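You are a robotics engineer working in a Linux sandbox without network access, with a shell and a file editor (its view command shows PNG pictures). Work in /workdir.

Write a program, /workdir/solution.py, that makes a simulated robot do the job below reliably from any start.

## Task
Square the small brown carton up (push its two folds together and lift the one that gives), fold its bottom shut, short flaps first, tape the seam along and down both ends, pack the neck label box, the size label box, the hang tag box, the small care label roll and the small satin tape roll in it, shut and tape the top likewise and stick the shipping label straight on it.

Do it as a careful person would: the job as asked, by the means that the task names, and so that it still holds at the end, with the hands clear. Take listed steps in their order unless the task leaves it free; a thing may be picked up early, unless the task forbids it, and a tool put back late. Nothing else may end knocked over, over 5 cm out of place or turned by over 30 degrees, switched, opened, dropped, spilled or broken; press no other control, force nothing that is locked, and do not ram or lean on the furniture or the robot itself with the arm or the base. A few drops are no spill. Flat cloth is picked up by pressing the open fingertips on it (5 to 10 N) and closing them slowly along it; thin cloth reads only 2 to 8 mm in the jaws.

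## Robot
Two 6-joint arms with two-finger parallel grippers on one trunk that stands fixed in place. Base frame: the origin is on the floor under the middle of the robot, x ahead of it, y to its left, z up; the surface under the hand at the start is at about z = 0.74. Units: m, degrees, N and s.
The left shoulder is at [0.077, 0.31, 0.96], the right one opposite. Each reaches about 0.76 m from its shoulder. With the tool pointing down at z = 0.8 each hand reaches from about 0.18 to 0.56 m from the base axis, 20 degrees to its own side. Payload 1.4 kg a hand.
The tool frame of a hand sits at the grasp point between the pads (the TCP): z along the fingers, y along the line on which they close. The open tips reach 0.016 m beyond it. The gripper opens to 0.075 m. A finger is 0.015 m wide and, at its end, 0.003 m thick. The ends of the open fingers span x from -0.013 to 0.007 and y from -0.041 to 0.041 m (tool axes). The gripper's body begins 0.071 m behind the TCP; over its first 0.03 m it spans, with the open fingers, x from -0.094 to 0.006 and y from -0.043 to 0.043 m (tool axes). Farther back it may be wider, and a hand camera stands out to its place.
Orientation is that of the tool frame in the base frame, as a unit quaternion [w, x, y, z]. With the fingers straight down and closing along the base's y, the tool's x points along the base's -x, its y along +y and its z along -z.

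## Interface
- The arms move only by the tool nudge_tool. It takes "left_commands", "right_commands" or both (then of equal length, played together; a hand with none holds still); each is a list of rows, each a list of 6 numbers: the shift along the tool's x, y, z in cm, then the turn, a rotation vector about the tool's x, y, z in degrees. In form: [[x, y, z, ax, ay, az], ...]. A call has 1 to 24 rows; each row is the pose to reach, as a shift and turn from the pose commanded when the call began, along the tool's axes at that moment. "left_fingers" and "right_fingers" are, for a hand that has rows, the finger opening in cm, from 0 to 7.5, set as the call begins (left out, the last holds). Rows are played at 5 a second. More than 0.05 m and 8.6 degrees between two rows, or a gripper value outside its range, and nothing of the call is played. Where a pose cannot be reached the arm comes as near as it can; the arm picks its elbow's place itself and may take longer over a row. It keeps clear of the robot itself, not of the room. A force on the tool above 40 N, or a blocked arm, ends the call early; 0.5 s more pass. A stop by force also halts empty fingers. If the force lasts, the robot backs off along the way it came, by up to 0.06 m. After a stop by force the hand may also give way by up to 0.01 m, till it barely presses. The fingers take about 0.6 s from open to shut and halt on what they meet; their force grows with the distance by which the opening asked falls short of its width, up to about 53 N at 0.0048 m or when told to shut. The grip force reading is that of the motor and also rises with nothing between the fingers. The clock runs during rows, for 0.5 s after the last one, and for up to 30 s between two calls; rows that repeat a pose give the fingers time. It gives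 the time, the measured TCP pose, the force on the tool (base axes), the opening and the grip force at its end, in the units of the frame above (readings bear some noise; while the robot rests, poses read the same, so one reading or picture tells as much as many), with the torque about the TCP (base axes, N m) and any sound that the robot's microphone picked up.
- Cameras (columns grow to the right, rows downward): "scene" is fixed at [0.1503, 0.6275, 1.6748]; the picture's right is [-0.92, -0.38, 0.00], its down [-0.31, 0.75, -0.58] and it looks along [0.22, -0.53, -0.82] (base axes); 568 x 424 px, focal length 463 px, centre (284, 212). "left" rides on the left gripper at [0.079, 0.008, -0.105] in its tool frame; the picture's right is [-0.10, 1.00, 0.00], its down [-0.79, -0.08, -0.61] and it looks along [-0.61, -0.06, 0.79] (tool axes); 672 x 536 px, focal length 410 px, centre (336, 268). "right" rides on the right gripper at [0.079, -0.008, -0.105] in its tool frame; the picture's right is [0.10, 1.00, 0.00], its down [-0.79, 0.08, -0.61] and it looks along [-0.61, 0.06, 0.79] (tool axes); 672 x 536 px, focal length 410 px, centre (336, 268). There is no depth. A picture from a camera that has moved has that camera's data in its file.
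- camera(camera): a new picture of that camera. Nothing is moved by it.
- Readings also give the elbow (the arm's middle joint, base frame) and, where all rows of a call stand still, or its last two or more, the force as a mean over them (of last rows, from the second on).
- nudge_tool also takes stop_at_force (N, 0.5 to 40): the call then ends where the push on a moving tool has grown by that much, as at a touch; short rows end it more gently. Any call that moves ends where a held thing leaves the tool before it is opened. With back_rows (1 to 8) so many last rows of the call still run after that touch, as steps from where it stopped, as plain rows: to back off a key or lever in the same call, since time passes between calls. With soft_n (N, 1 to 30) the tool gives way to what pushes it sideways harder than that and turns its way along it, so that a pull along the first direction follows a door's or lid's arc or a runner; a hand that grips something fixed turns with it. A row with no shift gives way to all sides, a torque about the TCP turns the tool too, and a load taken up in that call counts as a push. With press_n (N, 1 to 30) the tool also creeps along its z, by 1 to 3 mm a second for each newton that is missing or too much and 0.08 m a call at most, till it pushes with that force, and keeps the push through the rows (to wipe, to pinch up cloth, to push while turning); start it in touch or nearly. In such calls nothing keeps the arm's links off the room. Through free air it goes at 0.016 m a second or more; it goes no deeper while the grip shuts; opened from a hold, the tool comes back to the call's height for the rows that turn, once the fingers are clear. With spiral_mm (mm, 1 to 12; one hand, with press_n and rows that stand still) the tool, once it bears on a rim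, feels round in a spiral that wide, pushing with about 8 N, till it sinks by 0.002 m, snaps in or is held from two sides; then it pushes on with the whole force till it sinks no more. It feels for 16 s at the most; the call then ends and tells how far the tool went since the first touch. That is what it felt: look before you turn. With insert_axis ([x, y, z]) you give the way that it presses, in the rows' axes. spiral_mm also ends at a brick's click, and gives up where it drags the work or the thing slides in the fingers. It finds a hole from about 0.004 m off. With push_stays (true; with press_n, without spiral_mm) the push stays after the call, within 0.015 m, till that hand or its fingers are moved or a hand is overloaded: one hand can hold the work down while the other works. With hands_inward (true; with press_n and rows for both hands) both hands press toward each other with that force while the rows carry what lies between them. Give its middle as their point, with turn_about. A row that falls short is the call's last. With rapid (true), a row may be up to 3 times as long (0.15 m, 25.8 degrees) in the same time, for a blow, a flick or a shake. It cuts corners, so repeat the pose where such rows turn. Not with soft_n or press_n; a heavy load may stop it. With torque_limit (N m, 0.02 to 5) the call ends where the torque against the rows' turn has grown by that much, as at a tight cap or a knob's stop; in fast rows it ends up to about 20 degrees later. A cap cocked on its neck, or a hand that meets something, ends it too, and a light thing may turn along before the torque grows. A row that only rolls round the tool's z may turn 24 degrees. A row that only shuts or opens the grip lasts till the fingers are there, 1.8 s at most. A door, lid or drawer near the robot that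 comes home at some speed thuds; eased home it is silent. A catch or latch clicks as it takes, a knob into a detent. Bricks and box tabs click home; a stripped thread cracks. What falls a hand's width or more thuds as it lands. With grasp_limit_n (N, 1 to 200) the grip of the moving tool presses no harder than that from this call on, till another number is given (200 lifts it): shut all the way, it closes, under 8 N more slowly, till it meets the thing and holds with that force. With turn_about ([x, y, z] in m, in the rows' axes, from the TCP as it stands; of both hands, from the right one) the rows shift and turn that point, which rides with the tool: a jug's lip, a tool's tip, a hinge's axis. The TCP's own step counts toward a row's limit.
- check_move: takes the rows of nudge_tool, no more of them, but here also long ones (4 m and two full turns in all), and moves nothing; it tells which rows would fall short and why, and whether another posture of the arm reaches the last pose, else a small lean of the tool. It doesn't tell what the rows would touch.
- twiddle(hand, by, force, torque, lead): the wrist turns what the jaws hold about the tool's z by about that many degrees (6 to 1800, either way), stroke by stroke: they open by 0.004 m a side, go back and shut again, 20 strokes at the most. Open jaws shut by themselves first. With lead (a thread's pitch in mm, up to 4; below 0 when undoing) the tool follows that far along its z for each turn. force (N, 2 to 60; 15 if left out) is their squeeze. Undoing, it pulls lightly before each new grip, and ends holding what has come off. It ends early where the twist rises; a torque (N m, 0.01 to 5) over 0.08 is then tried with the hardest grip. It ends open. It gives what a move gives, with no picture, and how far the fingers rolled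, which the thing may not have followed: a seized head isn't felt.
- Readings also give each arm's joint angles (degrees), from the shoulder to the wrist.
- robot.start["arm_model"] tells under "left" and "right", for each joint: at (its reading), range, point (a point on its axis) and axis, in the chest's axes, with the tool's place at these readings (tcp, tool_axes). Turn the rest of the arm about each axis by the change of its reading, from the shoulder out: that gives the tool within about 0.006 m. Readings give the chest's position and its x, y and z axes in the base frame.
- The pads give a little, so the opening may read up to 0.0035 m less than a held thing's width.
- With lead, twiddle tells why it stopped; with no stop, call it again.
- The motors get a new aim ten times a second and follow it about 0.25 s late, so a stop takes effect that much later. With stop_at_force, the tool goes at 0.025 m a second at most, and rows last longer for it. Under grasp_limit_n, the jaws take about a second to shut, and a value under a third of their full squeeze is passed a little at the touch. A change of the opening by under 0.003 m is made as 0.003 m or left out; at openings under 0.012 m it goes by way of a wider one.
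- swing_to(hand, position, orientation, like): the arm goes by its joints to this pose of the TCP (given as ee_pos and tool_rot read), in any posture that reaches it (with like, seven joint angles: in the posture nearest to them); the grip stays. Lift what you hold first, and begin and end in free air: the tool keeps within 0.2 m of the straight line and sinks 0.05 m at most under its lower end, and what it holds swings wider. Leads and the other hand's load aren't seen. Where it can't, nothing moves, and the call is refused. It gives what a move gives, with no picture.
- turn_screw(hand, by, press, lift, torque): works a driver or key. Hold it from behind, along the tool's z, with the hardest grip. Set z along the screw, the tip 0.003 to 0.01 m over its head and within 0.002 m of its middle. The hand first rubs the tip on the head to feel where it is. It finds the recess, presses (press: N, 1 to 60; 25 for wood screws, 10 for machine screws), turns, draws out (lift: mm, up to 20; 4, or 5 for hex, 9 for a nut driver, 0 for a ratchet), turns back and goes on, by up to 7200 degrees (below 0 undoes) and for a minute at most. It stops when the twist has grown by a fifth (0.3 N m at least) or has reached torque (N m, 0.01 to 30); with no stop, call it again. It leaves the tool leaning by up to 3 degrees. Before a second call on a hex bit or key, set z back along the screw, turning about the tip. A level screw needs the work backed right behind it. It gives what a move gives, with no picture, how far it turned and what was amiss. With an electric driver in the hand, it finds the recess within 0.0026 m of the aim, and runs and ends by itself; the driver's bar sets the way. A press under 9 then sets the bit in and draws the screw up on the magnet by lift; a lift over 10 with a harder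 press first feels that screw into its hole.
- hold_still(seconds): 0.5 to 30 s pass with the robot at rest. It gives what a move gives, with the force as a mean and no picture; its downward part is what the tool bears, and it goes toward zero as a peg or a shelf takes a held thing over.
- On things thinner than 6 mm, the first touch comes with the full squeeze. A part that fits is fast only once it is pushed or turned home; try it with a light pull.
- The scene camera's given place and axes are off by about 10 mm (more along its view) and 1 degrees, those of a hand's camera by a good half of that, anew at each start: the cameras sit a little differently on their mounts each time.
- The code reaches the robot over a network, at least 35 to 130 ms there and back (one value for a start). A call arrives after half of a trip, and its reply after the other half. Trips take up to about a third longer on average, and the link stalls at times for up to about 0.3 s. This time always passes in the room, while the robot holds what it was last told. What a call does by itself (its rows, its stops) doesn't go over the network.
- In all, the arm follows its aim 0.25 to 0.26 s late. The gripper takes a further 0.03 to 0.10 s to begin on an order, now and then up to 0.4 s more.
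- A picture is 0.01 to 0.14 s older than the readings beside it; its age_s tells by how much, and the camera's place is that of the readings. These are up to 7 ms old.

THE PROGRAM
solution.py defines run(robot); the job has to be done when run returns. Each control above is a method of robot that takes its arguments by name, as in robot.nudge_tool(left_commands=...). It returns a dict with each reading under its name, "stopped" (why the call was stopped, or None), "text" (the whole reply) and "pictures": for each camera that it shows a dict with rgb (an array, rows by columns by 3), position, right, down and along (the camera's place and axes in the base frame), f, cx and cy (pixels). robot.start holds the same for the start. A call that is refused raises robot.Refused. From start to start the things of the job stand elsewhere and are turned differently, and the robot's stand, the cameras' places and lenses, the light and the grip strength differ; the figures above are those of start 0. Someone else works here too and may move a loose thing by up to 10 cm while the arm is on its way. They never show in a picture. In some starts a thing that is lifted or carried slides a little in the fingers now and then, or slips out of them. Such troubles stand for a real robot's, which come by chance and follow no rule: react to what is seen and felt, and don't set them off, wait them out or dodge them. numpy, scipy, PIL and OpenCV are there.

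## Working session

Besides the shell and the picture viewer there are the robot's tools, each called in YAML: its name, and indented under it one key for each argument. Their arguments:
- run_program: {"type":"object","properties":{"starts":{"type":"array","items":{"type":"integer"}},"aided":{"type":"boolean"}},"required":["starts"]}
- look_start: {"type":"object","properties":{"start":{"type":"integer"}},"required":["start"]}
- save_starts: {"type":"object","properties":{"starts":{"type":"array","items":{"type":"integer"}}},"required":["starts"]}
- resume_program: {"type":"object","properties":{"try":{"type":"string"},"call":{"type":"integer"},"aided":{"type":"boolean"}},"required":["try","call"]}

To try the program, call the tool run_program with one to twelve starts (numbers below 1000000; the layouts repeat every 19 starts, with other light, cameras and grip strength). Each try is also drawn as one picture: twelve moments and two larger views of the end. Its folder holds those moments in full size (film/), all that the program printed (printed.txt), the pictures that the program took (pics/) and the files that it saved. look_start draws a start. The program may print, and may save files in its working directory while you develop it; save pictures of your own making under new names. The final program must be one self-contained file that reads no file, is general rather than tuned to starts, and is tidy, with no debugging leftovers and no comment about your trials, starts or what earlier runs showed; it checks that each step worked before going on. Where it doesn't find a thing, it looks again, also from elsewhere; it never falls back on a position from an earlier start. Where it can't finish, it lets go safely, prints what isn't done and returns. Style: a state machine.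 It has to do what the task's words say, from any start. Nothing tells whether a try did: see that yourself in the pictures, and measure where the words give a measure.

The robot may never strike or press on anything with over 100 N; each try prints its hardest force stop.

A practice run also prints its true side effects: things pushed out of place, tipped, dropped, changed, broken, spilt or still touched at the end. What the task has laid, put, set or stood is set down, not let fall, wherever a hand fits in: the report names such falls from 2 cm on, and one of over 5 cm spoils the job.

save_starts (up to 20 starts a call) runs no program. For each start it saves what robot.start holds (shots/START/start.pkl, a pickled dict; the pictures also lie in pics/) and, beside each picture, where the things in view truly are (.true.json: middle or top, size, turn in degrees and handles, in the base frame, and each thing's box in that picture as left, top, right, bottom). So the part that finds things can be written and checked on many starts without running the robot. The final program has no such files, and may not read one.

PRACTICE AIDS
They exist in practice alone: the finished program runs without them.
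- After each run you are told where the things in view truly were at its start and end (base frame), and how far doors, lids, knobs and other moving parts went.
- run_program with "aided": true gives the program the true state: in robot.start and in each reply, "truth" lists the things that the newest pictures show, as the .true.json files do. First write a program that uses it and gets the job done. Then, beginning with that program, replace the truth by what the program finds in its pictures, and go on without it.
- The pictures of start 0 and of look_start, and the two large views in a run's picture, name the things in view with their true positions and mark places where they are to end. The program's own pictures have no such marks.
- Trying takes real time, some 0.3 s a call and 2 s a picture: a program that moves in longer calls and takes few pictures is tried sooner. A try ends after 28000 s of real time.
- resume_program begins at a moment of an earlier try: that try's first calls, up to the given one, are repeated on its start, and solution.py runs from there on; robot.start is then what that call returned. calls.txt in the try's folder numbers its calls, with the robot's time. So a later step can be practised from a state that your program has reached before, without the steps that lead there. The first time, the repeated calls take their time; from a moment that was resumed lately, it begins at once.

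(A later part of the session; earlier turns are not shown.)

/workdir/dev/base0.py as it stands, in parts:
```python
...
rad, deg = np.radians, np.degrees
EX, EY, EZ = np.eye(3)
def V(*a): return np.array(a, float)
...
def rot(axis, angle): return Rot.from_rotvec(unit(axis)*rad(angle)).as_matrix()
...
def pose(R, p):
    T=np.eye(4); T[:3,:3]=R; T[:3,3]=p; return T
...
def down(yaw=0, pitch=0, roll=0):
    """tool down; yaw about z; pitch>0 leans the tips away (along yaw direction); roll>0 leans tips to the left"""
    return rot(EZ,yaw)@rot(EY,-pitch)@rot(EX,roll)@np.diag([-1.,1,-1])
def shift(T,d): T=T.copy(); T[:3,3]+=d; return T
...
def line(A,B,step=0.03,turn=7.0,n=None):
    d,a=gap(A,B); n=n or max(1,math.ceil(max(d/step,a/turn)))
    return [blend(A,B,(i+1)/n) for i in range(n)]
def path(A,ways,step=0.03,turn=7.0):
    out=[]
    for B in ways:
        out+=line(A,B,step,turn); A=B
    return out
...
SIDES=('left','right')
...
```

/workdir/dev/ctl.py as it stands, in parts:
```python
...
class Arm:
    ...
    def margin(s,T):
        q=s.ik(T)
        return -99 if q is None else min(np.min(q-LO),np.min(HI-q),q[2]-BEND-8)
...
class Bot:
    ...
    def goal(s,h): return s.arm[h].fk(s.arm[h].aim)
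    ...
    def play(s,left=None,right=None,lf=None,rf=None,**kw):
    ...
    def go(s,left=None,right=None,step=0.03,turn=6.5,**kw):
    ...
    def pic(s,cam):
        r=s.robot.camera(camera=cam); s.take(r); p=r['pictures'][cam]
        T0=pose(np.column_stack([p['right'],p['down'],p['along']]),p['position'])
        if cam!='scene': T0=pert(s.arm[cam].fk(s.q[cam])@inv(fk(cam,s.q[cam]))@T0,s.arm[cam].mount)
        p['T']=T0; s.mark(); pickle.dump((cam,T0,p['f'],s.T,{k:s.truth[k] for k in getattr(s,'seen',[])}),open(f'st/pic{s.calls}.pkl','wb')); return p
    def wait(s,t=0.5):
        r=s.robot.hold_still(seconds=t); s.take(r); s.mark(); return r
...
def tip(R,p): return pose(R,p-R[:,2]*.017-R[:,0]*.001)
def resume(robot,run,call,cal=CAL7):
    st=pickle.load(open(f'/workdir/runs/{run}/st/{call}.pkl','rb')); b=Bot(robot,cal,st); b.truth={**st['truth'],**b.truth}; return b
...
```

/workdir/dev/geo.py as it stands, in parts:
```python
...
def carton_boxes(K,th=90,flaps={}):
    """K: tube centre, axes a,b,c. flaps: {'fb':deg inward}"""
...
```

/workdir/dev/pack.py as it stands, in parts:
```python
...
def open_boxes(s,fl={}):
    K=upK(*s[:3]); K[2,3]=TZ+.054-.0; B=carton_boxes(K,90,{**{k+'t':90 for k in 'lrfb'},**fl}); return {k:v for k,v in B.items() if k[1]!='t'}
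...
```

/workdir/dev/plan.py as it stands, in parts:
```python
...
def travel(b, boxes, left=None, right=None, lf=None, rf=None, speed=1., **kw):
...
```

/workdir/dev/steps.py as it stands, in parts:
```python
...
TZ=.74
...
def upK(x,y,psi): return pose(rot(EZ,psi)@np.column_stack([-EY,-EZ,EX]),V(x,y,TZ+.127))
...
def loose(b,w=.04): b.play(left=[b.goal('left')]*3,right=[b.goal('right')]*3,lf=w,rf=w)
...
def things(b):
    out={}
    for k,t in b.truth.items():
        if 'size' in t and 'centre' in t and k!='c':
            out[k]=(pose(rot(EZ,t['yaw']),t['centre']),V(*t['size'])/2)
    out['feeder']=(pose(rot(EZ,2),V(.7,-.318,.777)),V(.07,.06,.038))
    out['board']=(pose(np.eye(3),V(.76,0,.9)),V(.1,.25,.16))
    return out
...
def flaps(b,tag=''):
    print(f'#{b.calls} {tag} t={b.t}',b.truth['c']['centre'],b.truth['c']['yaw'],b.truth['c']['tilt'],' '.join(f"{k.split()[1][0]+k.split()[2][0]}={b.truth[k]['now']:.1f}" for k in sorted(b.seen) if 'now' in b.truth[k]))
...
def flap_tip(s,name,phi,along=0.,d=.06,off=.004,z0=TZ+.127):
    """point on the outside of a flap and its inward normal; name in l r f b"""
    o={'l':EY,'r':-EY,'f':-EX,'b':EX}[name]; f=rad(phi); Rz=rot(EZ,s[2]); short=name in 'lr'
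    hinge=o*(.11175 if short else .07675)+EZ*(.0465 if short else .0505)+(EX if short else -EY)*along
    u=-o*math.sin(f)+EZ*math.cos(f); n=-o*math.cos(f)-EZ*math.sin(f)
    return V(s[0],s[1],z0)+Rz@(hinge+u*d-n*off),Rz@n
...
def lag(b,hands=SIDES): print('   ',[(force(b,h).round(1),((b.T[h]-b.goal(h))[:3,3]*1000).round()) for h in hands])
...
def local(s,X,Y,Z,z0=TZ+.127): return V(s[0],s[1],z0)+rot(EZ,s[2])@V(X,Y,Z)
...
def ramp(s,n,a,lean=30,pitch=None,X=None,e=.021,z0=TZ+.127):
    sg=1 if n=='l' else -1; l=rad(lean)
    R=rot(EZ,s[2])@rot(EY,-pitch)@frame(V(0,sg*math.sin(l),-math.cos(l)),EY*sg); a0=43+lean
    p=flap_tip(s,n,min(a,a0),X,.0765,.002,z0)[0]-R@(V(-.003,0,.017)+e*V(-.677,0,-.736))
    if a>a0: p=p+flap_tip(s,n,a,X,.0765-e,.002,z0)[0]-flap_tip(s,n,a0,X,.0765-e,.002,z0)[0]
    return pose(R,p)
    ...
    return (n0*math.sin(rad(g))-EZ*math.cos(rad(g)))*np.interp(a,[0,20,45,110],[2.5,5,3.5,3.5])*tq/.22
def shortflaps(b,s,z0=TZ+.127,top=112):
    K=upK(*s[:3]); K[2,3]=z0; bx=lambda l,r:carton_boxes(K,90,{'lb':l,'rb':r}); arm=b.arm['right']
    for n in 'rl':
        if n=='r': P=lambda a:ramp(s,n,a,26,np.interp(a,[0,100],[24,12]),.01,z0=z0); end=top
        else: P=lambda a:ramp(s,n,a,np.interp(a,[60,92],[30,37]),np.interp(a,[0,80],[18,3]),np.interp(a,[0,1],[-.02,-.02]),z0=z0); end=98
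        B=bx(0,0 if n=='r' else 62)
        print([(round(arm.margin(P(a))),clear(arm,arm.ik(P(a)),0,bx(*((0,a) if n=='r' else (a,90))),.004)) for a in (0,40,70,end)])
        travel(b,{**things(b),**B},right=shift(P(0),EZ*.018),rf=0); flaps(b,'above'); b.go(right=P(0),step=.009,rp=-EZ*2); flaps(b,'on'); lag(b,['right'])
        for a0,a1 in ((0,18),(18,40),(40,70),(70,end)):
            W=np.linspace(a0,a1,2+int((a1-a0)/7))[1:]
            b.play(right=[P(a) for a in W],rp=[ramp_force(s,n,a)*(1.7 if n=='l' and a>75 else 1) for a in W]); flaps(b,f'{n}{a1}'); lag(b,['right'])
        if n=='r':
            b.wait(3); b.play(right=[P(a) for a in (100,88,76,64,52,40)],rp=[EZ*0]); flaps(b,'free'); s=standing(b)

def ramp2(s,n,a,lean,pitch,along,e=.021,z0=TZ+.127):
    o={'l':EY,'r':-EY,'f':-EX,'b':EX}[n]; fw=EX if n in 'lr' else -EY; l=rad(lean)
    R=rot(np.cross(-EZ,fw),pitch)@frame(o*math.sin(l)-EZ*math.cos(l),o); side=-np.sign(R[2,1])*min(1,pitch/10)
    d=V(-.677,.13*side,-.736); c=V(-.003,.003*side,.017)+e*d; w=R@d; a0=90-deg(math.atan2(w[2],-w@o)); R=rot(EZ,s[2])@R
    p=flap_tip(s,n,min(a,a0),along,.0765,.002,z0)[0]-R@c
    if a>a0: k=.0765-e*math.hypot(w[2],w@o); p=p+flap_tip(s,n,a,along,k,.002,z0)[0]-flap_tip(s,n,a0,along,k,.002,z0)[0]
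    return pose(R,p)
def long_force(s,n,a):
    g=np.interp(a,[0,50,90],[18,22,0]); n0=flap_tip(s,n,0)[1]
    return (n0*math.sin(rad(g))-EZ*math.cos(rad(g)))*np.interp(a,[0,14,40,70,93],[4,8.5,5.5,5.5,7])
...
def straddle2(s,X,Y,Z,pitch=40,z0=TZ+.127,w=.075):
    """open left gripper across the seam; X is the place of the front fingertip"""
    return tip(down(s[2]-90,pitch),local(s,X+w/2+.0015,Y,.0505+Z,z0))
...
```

View /workdir/tmp/m.png

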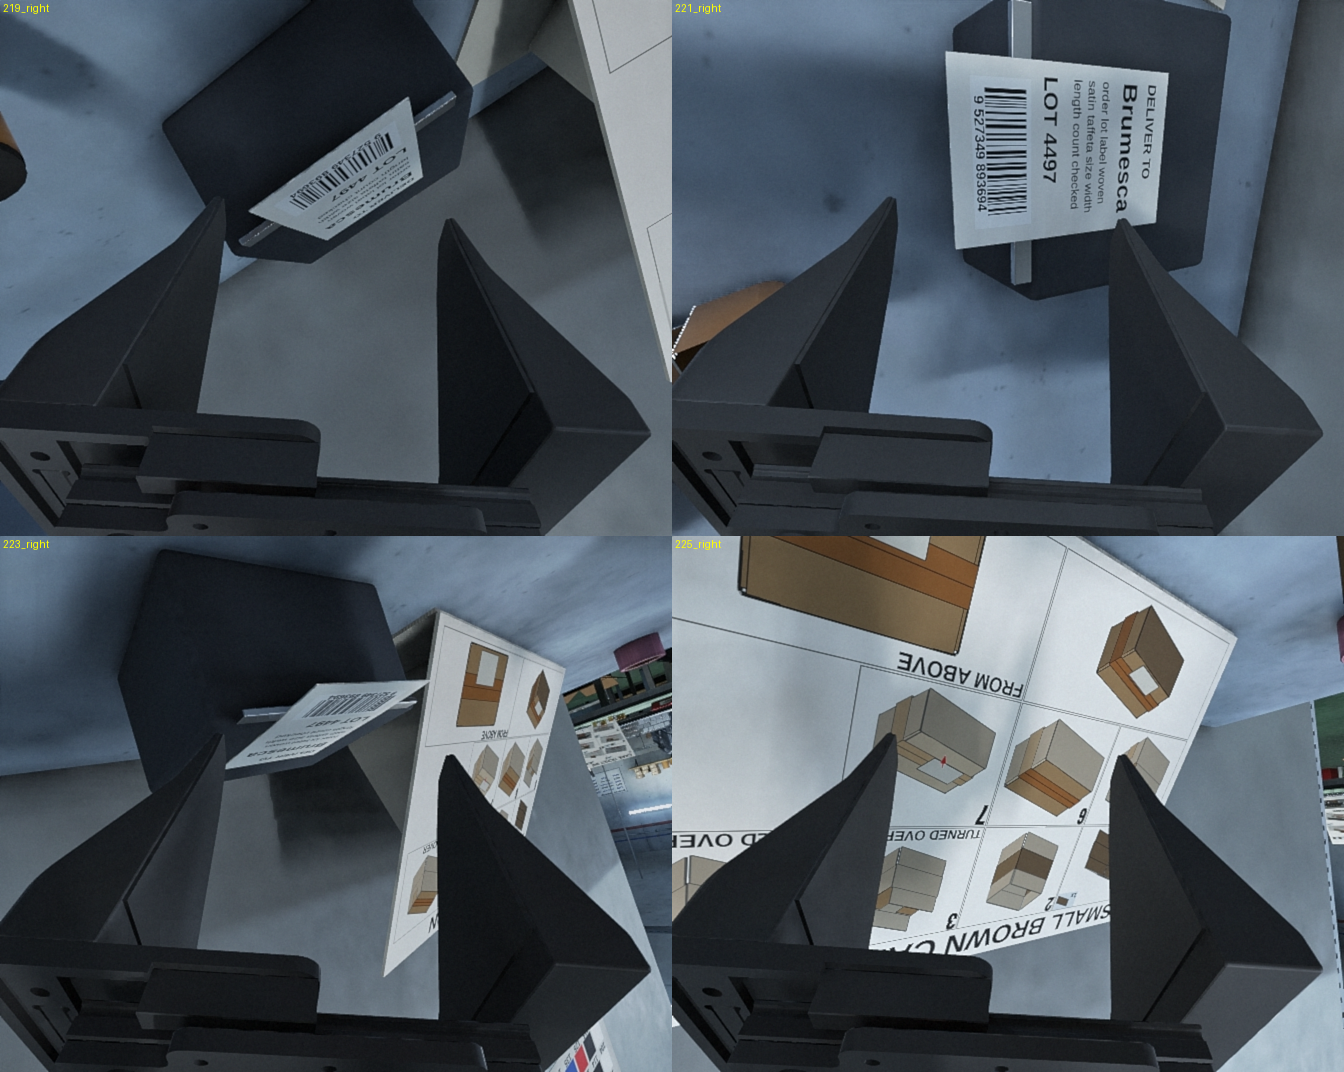

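```bash
cd /workdir; cat > dev/top.py <<'E'
from pack import *
import steps
Z0=TZ+.054
def upright(b):
    c=b.truth['c']; psi=c['yaw']+90; p=V(*c['centre'])-rot(EZ,psi)@V(.07675,.0026,0); return V(p[0],p[1],psi,90)
steps.standing=upright
def pinch_top(h,s,up=0.):
    sg=1 if h=='left' else -1; return tip(down(s[2],35),local(s,0,sg*.11175,.0465+.0765-.028+up,Z0))
def carry(b,s,s1,B):
    P=lambda q,up=0:{h:pinch_top(h,q,up) for h in SIDES}
    travel(b,{**B,**open_boxes(s)},**P(s,.05),lf=.04,rf=.04); b.go(**P(s),step=.015); b.play(**{h:[P(s)[h]]*4 for h in SIDES},lf=0,rf=0); flaps(b,'pinched')
    W=[(s,.006),(s,.012)]+[(s+(s1-s)*t,.012) for t in np.linspace(0,1,11)[1:]]
    b.play(**{h:[P(*w)[h] for w in W] for h in SIDES},lp=[EZ*2],rp=[EZ*2]); flaps(b,'moved'); lag(b)
    b.go(**P(s1),step=.006,lp=EZ*0,rp=EZ*0); loose(b); b.go(**P(s1,.05)); flaps(b,'free')
def tops(b,n): return b.truth[f"c {dict(b='front',f='back',l='left',r='right')[n]} top flap"]['now']
def close(b,s,B,z0=Z0):
    K=upK(*s[:3]); K[2,3]=z0; bx=lambda sf,bk,fr:carton_boxes(K,90,{'lb':sf,'rb':sf,'bb':bk,'fb':fr,**{k+'t':90 for k in 'lrfb'}}); arm=b.arm['left']; ra=b.arm['right']
    H=ramp(s,'l',100,31,6,-.017,z0=z0); H1=shift(ramp(s,'l',103,31,20,-.04,z0=z0),EZ*.09+rot(EZ,s[2])@V(0,-.03,0)); b.go(right=H,step=.01,rp=-EZ*3.5); flaps(b,'bridge')
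    def press(n,AL,spans,Bx,extra=1):
        P=lambda a:ramp2(s,n,a,17,40,AL,z0=z0); print([round(arm.margin(P(a))) for a in (0,45,93)])
        travel(b,{**B,**Bx},left=shift(P(0),EZ*.018),lf=0); b.go(left=P(0),step=.009,lp=-EZ*3)
        for a0,a1 in spans:
            W=np.linspace(a0,a1,2+int((a1-a0)/7))[1:]; e=dict(right=line(H,H1,n=3),rp=[EZ*0]) if (n,a0)==('b',46) else {}
            b.play(left=[P(a) for a in W],lp=[long_force(s,n,a)*extra for a in W],**e); flaps(b,f'{n}{a1}'); lag(b)
        return P
    press('b',-.085,((0,30),(30,46),(46,62),(62,93)),bx(95,0,0))
    H=tip(rot(EZ,s[2])@rot(EY,-38)@rot(EX,30)@down(),local(s,.035,-.09,.0535,z0))
    travel(b,{**B,**bx(90,88,0)},right=shift(H,EZ*.025)); b.go(right=H,step=.008); b.play(right=[H]*2,rp=-EZ*8); flaps(b,'anchor')
    b.go(left=shift(b.goal('left'),EZ*.04),lp=[EZ*0]); s=upright(b); K=upK(*s[:3]); K[2,3]=z0
    P=press('f',-.07,((0,46),(46,93)),bx(90,90,0),1.25)
    b.wait(4); b.play(left=[P(a) for a in (82,70,58,46,36)],lp=[EZ*0]); flaps(b,'free'); s=upright(b); K=upK(*s[:3]); K[2,3]=z0
    d=.0378; S=lambda a:straddle2(s,-.07675+d*math.sin(rad(a))-.003*math.cos(rad(a)),.03,d*math.cos(rad(a))+.003*math.sin(rad(a)),z0=z0)
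    travel(b,{**B,**bx(90,90,48)},left=shift(S(45),EZ*.02),lf=.075); W=np.linspace(45,90,7)
    b.play(left=[S(a) for a in W],lp=[flap_tip(s,'f',a)[1]*np.interp(a,[45,90],[1,9]) for a in W]); flaps(b,'straddle')
    b.play(left=[S(90)]*3,lp=-EZ*14,right=line(H,shift(H,EZ*.04),n=3),rp=[EZ*0]); flaps(b,'alone'); lag(b)
E
python3 - <<'E'
s=open('/workdir/dev/steps.py').read()
s=s.replace("def shortflaps(b,s,z0=TZ+.127,top=112):\n    K=upK(*s[:3]); K[2,3]=z0; bx=lambda l,r:carton_boxes(K,90,{'lb':l,'rb':r})","def shortflaps(b,s,z0=TZ+.127,top=112):\n    K=upK(*s[:3]); K[2,3]=z0; bx=lambda l,r:carton_boxes(K,90,{'lb':l,'rb':r,**{k+'t':90*(z0<.8) for k in 'lrfb'}})")
open('/workdir/dev/steps.py','w').write(s)
E
cat > solution.py <<'E'
import sys; sys.path.insert(0,'/workdir/dev')
from top import *
def run(robot):
    b=resume(robot,'052_start7',231); s=V(.396,.008,-5,90)
    for k in list(b.truth):
        if 'box' in k or 'roll' in k: b.truth.pop(k)
    B=things(b); B['red tape gun']=(pose(rot(EZ,55),V(.43,-.48,.769)),V(.155,.063,.03)); B={k:v for k,v in B.items() if 'box' not in k and 'roll' not in k}
    carry(b,s,V(.41,-.02,43,90),B); travel(b,{**B,**open_boxes(V(.41,-.02,43,90))},left=pose(down(-20,20),V(.33,.3,1.0)),lf=0); b.pic('scene')
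    if os.environ.get('DRY'): b.truth['c']['centre']=[.466,.033,.79]; b.truth['c']['yaw']=-47; b.take=lambda r,t=b.take:t({k:v for k,v in r.items() if k!='truth'})
    s=upright(b); print(s); shortflaps(b,s,Z0,105); s=upright(b); close(b,s,B); b.pic('scene')
E
DRY=1 python3 dev/dry.py 052_start7 231 2>&1 | grep -v '^#\|^   \|->' | tail -22 | cut -c1-250
```

```text
dry ok, t= 87.40000000000002
[ 0.4116 -0.0212 43.     90.    ]
[(21, [(1, 'finger', 'rb')]), (27, [(2, 'finger', 'rb')]), (31, []), (31, [])]
[(33, [(1, 'finger', 'lb')]), (32, [(3, 'finger', 'lb')]), (26, []), (25, [(-2, 'finger', 'rb'), (0, 'body', 'rb'), (0, 'j5', 'bb')])]
[27, 36, 35]
[28, 37, 41]
```

resume_program:
  try: "052_start7"
  call: 231
  aided: true

```text
start 7: the program ran to its end; ended at 530 s after 46 calls; force stops 0; side effects: ship carton back top is still touched; ship carton front top is still touched; picture: runs/054_start7/film.png
truly, at the start (base frame, m): small brown carton middle [0.335, -0.004, 0.742], turned -87.0 degrees; neck label box middle [0.322, 0.181, 0.757], turned -19.0 degrees; small brown carton inside top [0.29, -0.006, 0.818], turned -87.0 degrees; size label box middle [0.365, 0.431, 0.755], turned -167.0 degrees; hang tag box middle [0.584, 0.002, 0.758], turned -90.0 degrees; small care label roll middle [0.416, 0.265, 0.756], turned -94.0 degrees; small satin tape roll middle [0.654, 0.303, 0.756], turned -13.0 degrees; shipping label middle [0.667, -0.318, 0.815], turned -88.0 degrees; small brown carton front bottom flap middle [0.246, -0.008, 0.742], turned to 0.0 degrees (shut 90.0, open 0.0); small brown carton left bottom flap middle [0.248, 0.027, 0.748], turned to 0.0 degrees (shut 90.0, open 0.0); small brown carton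 left wall middle [0.333, 0.032, 0.748], turned to 2.0 degrees (shut 90.0, open 0.0); small brown carton back bottom flap middle [0.254, -0.158, 0.751], turned to 0.0 degrees (shut 90.0, open 0.0); small brown carton back wall middle [0.343, -0.153, 0.751], turned to 178.0 degrees (shut 90.0, open 0.0); small brown carton left top flap middle [0.418, 0.036, 0.748], turned to 0.0 degrees (shut 90.0, open 0.0); small brown carton front top flap middle [0.423, 0.001, 0.742], turned to 0.0 degrees (shut 90.0, open 0.0); small brown carton back top flap middle [0.431, -0.148, 0.751], turned to 0.0 degrees (shut 90.0, open 0.0)
truly, at the end (base frame, m): small brown carton middle [0.474, 0.013, 0.792], turned -47.0 degrees; shipping label middle [0.667, -0.318, 0.815], turned -88.0 degrees; small brown carton left top flap middle [0.37, 0.013, 0.839], turned to 90.0 degrees (shut 90.0, open 0.0); small brown carton back top flap middle [0.393, -0.07, 0.846], turned to 86.1 degrees (shut 90.0, open 0.0); small brown carton front top flap middle [0.446, -0.013, 0.843], turned to 90.3 degrees (shut 90.0, open 0.0); small brown carton right top flap middle [0.469, -0.096, 0.839], turned to 90.0 degrees (shut 90.0, open 0.0); small brown carton left wall middle [0.343, 0.04, 0.792], turned to 87.9 degrees (shut 90.0, open 0.0); small brown carton back wall middle [0.365, -0.096, 0.792], turned to 92.1 degrees (shut 90.0, open 0.0); small brown carton right wall middle [0.496, -0.124, 0.792], turned to 87.9 degrees (shut 90.0, open 0.0); small brown carton left bottom flap middle [0.37, 0.013, 0.745], turned to 89.7 degrees (shut 90.0, open 0.0); small brown carton front bottom flap middle [0.446, -0.013, 0.742], turned to 90.0 degrees (shut 90.0, open 0.0); leaflet middle [0.785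, 0.004, 0.873], turned -100.0 degrees; label feeder middle [0.7, -0.316, 0.777], turned -88.0 degrees; red tape gun middle [0.439, -0.479, 0.769], turned 57.0 degrees
truly, parts that move: small brown carton front bottom flap turns from 90 (shut) to 0 (open) degrees: 0 at the start, 0 to 90.2 on the way, 90 at the end; small brown carton left bottom flap turns from 90 (shut) to 0 (open) degrees: 0 at the start, 0 to 89.9 on the way, 89.7 at the end; small brown carton left wall turns from 90 (shut) to 0 (open) degrees: 2 at the start, 2 to 87.9 on the way, 87.9 at the end; small brown carton back bottom flap turns from 90 (shut) to 0 (open) degrees: 0 at the start, 0 to 90.1 on the way, 90 at the end; small brown carton back wall turns from 90 (shut) to 0 (open) degrees: 178 at the start, 92.1 to 178 on the way, 92.1 at the end; small brown carton left top flap turns from 90 (shut) to 0 (open) degrees: 0 at the start, -1.2 to 107.3 on the way, 90 at the end; small brown carton front top flap turns from 90 (shut) to 0 (open) degrees: 0 at the start, -1.7 to 90.3 on the way, 90.3 at the end; small brown carton back top flap turns from 90 (shut) to 0 (open) degrees: 0 at the start, -3.6 to 90.3 on the way, 86.1 at the end
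=87.9 rb=89.7 rt=69.2 rw=87.9
    [(array([ 0.7, -2.2, -2. ]), array([-1.,  3., -2.]))]
#255 l98 t=486.3 [0.462, 0.034, 0.792] -48.0 90 bb=90.0 bt=0.6 bw=92.1 fb=90.0 lb=89.7 lt=107.3 lw=87.9 rb=89.7 rt=103.2 rw=87.9
    [(array([ 0.2, -2.1, -3.2]), array([-1.,  3., -6.]))]
#256 bridge t=487.3 [0.462, 0.034, 0.792] -48.0 90 bb=90.0 bt=0.6 bw=92.1 fb=90.0 lb=89.7 lt=106.0 lw=87.9 rb=89.7 rt=94.0 rw=87.9
[26, 35, 34]
#259 b30 t=493.8 [0.462, 0.034, 0.792] -48.0 90 bb=90.0 bt=0.6 bw=92.1 fb=90.0 lb=89.7 lt=106.5 lw=87.9 rb=89.7 rt=93.7 rw=87.9
    [(array([-1.3, -2.9, -6.7]), array([2., 8., 3.])), (array([ 0.6, -1.6, -1.1]), array([-3.,  1., -4.]))]
#260 b46 t=495.1 [0.462, 0.034, 0.792] -48.0 90 bb=90.0 bt=0.6 bw=92.1 fb=90.0 lb=89.7 lt=106.6 lw=87.9 rb=89.7 rt=93.7 rw=87.9
    [(array([ 4.4, -3.1, -9.2]), array([-5.,  3., -0.])), (array([ 0.5, -1.6, -1. ]), array([-3.,  1., -4.]))]
#261 b62 t=496.2 [0.462, 0.033, 0.792] -48.0 90 bb=90.0 bt=-2.6 bw=92.1 fb=90.0 lb=89.7 lt=88.9 lw=87.9 rb=89.7 rt=86.9 rw=87.9
    [(array([ 0.7, -0.8, -5.1]), array([-6.,  1., -5.])), (array([-0.6, -0.3,  0.7]), array([ 3., -0.,  0.]))]
#262 b93 t=497.8 [0.474, 0.013, 0.792] -47.0 90 bb=90.0 bt=-1.5 bw=92.1 fb=90.0 lb=89.7 lt=89.0 lw=87.9 rb=89.7 rt=87.1 rw=87.9
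    [(array([-2.4,  1.8, -6.4]), array([ 10., -16.,  21.])), (array([-0.4, -0.1,  0.6]), array([ 1., -1., -1.]))]
#265 anchor t=504.0 [0.474, 0.013, 0.792] -47.0 90 bb=90.0 bt=-2.4 bw=92.1 fb=90.0 lb=89.7 lt=89.0 lw=87.9 rb=89.7 rt=87.2 rw=87.9
[27, 35, 38]
#270 f46 t=514.8 [0.474, 0.013, 0.792] -47.0 90 bb=90.0 bt=53.7 bw=92.1 fb=90.0 lb=89.7 lt=89.2 lw=87.9 rb=89.7 rt=88.7 rw=87.9
    [(array([ 1.3, -1.4, -6.7]), array([ 3.,  9., -8.])), (array([-2.4, -2.3, -9.9]), array([17., 11.,  8.]))]
#271 f93 t=516.8 [0.474, 0.013, 0.792] -47.0 90 bb=90.0 bt=90.3 bw=92.1 fb=90.0 lb=89.7 lt=90.0 lw=87.9 rb=89.7 rt=90.0 rw=87.9
    [(array([ 1.1,  0.2, -8.1]), array([-8., -1., -1.])), (array([-2.4, -2.4, -9.5]), array([15., 11.,  3.]))]
#273 free t=523.1 [0.474, 0.013, 0.792] -47.0 90 bb=90.0 bt=51.6 bw=92.1 fb=90.0 lb=89.7 lt=89.5 lw=87.9 rb=89.7 rt=89.1 rw=87.9
#275 straddle t=528.6 [0.474, 0.013, 0.792] -47.0 90 bb=90.0 bt=85.9 bw=92.1 fb=90.0 lb=89.7 lt=90.0 lw=87.9 rb=89.7 rt=90.0 rw=87.9
#276 alone t=530.0 [0.474, 0.013, 0.792] -47.0 90 bb=90.0 bt=86.1 bw=92.1 fb=90.0 lb=89.7 lt=90.0 lw=87.9 rb=89.7 rt=90.0 rw=87.9
    [(array([  2.1,  -0.6, -15.2]), array([-9., -2., -1.])), (array([-0.9, -1.5, -1.1]), array([1., 6., 1.]))]
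```

```bash
cd /workdir; grep -v '^    \[' runs/054_start7/printed.txt | sed 's/ [lrbf][bw]=[0-9.]*//g' | cut -c1-120 | head -24
```

```text
#234 pinched t=445.5 [0.473, 0.004, 0.792] -95.0 90 bt=0.7 ft=-1.5 lt=-0.6 rt=0.2
#235 moved t=448.5 [0.467, 0.032, 0.804] -48.0 90 bt=0.7 ft=-1.4 lt=0.6 rt=0.3
#238 free t=452.5 [0.462, 0.034, 0.792] -48.0 90 bt=0.7 ft=-1.4 lt=1.1 rt=-0.5
[ 0.4067 -0.0193 42.     90.    ]
[(22, [(1, 'finger', 'rb')]), (29, [(2, 'finger', 'rb')]), (33, []), (33, [])]
#241 above t=460.1 [0.462, 0.034, 0.792] -48.0 90 bt=0.7 lt=1.1 rt=-0.5
#242 on t=461.1 [0.462, 0.034, 0.792] -48.0 90 bt=0.7 lt=1.1 rt=-3.6
#243 r18 t=462.3 [0.462, 0.034, 0.792] -48.0 90 bt=0.7 lt=1.1 rt=11.9
#244 r40 t=463.7 [0.462, 0.034, 0.792] -48.0 90 bt=0.6 lt=1.1 rt=36.7
#245 r70 t=465.3 [0.462, 0.034, 0.792] -48.0 90 bt=0.6 lt=1.1 rt=77.9
#246 r105 t=467.1 [0.462, 0.034, 0.792] -48.0 90 bt=0.6 lt=1.1 rt=107.9
#248 free t=472.6 [0.462, 0.034, 0.792] -48.0 90 bt=0.6 lt=1.1 rt=61.7
[(31, [(1, 'finger', 'lb')]), (34, [(3, 'finger', 'lb')]), (28, []), (28, [(-2, 'finger', 'rb'), (0, 'body', 'rb'), (2, 
#250 above t=479.5 [0.462, 0.034, 0.792] -48.0 90 bt=0.6 lt=1.1 rt=61.7
#251 on t=480.5 [0.462, 0.034, 0.792] -48.0 90 bt=0.6 lt=-1.2 rt=61.7
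#252 l18 t=481.7 [0.462, 0.034, 0.792] -48.0 90 bt=0.6 lt=13.7 rt=61.7
#253 l40 t=483.1 [0.462, 0.034, 0.792] -48.0 90 bt=0.6 lt=41.1 rt=61.7
#254 l70 t=484.7 [0.462, 0.034, 0.792] -48.0 90 bt=0.6 lt=71.8 rt=69.2
#255 l98 t=486.3 [0.462, 0.034, 0.792] -48.0 90 bt=0.6 lt=107.3 rt=103.2
#256 bridge t=487.3 [0.462, 0.034, 0.792] -48.0 90 bt=0.6 lt=106.0 rt=94.0
[26, 35, 34]
#259 b30 t=493.8 [0.462, 0.034, 0.792] -48.0 90 bt=0.6 lt=106.5 rt=93.7
#260 b46 t=495.1 [0.462, 0.034, 0.792] -48.0 90 bt=0.6 lt=106.6 rt=93.7
#261 b62 t=496.2 [0.462, 0.033, 0.792] -48.0 90 bt=-2.6 lt=88.9 rt=86.9
```

```bash
cd /workdir; wc -l dev/*.py
```

```text
  134 dev/base0.py
   56 dev/calfit.py
   28 dev/calfit2.py
   20 dev/calfit3.py
    3 dev/crop.py
  166 dev/ctl.py
   32 dev/dry.py
   10 dev/exp046.py
   20 dev/fitfric.py
   72 dev/geo.py
   47 dev/gun.py
   13 dev/mont.py
   13 dev/ov.py
   32 dev/pack.py
  155 dev/plan.py
  258 dev/steps.py
   35 dev/top.py
 1094 total
```

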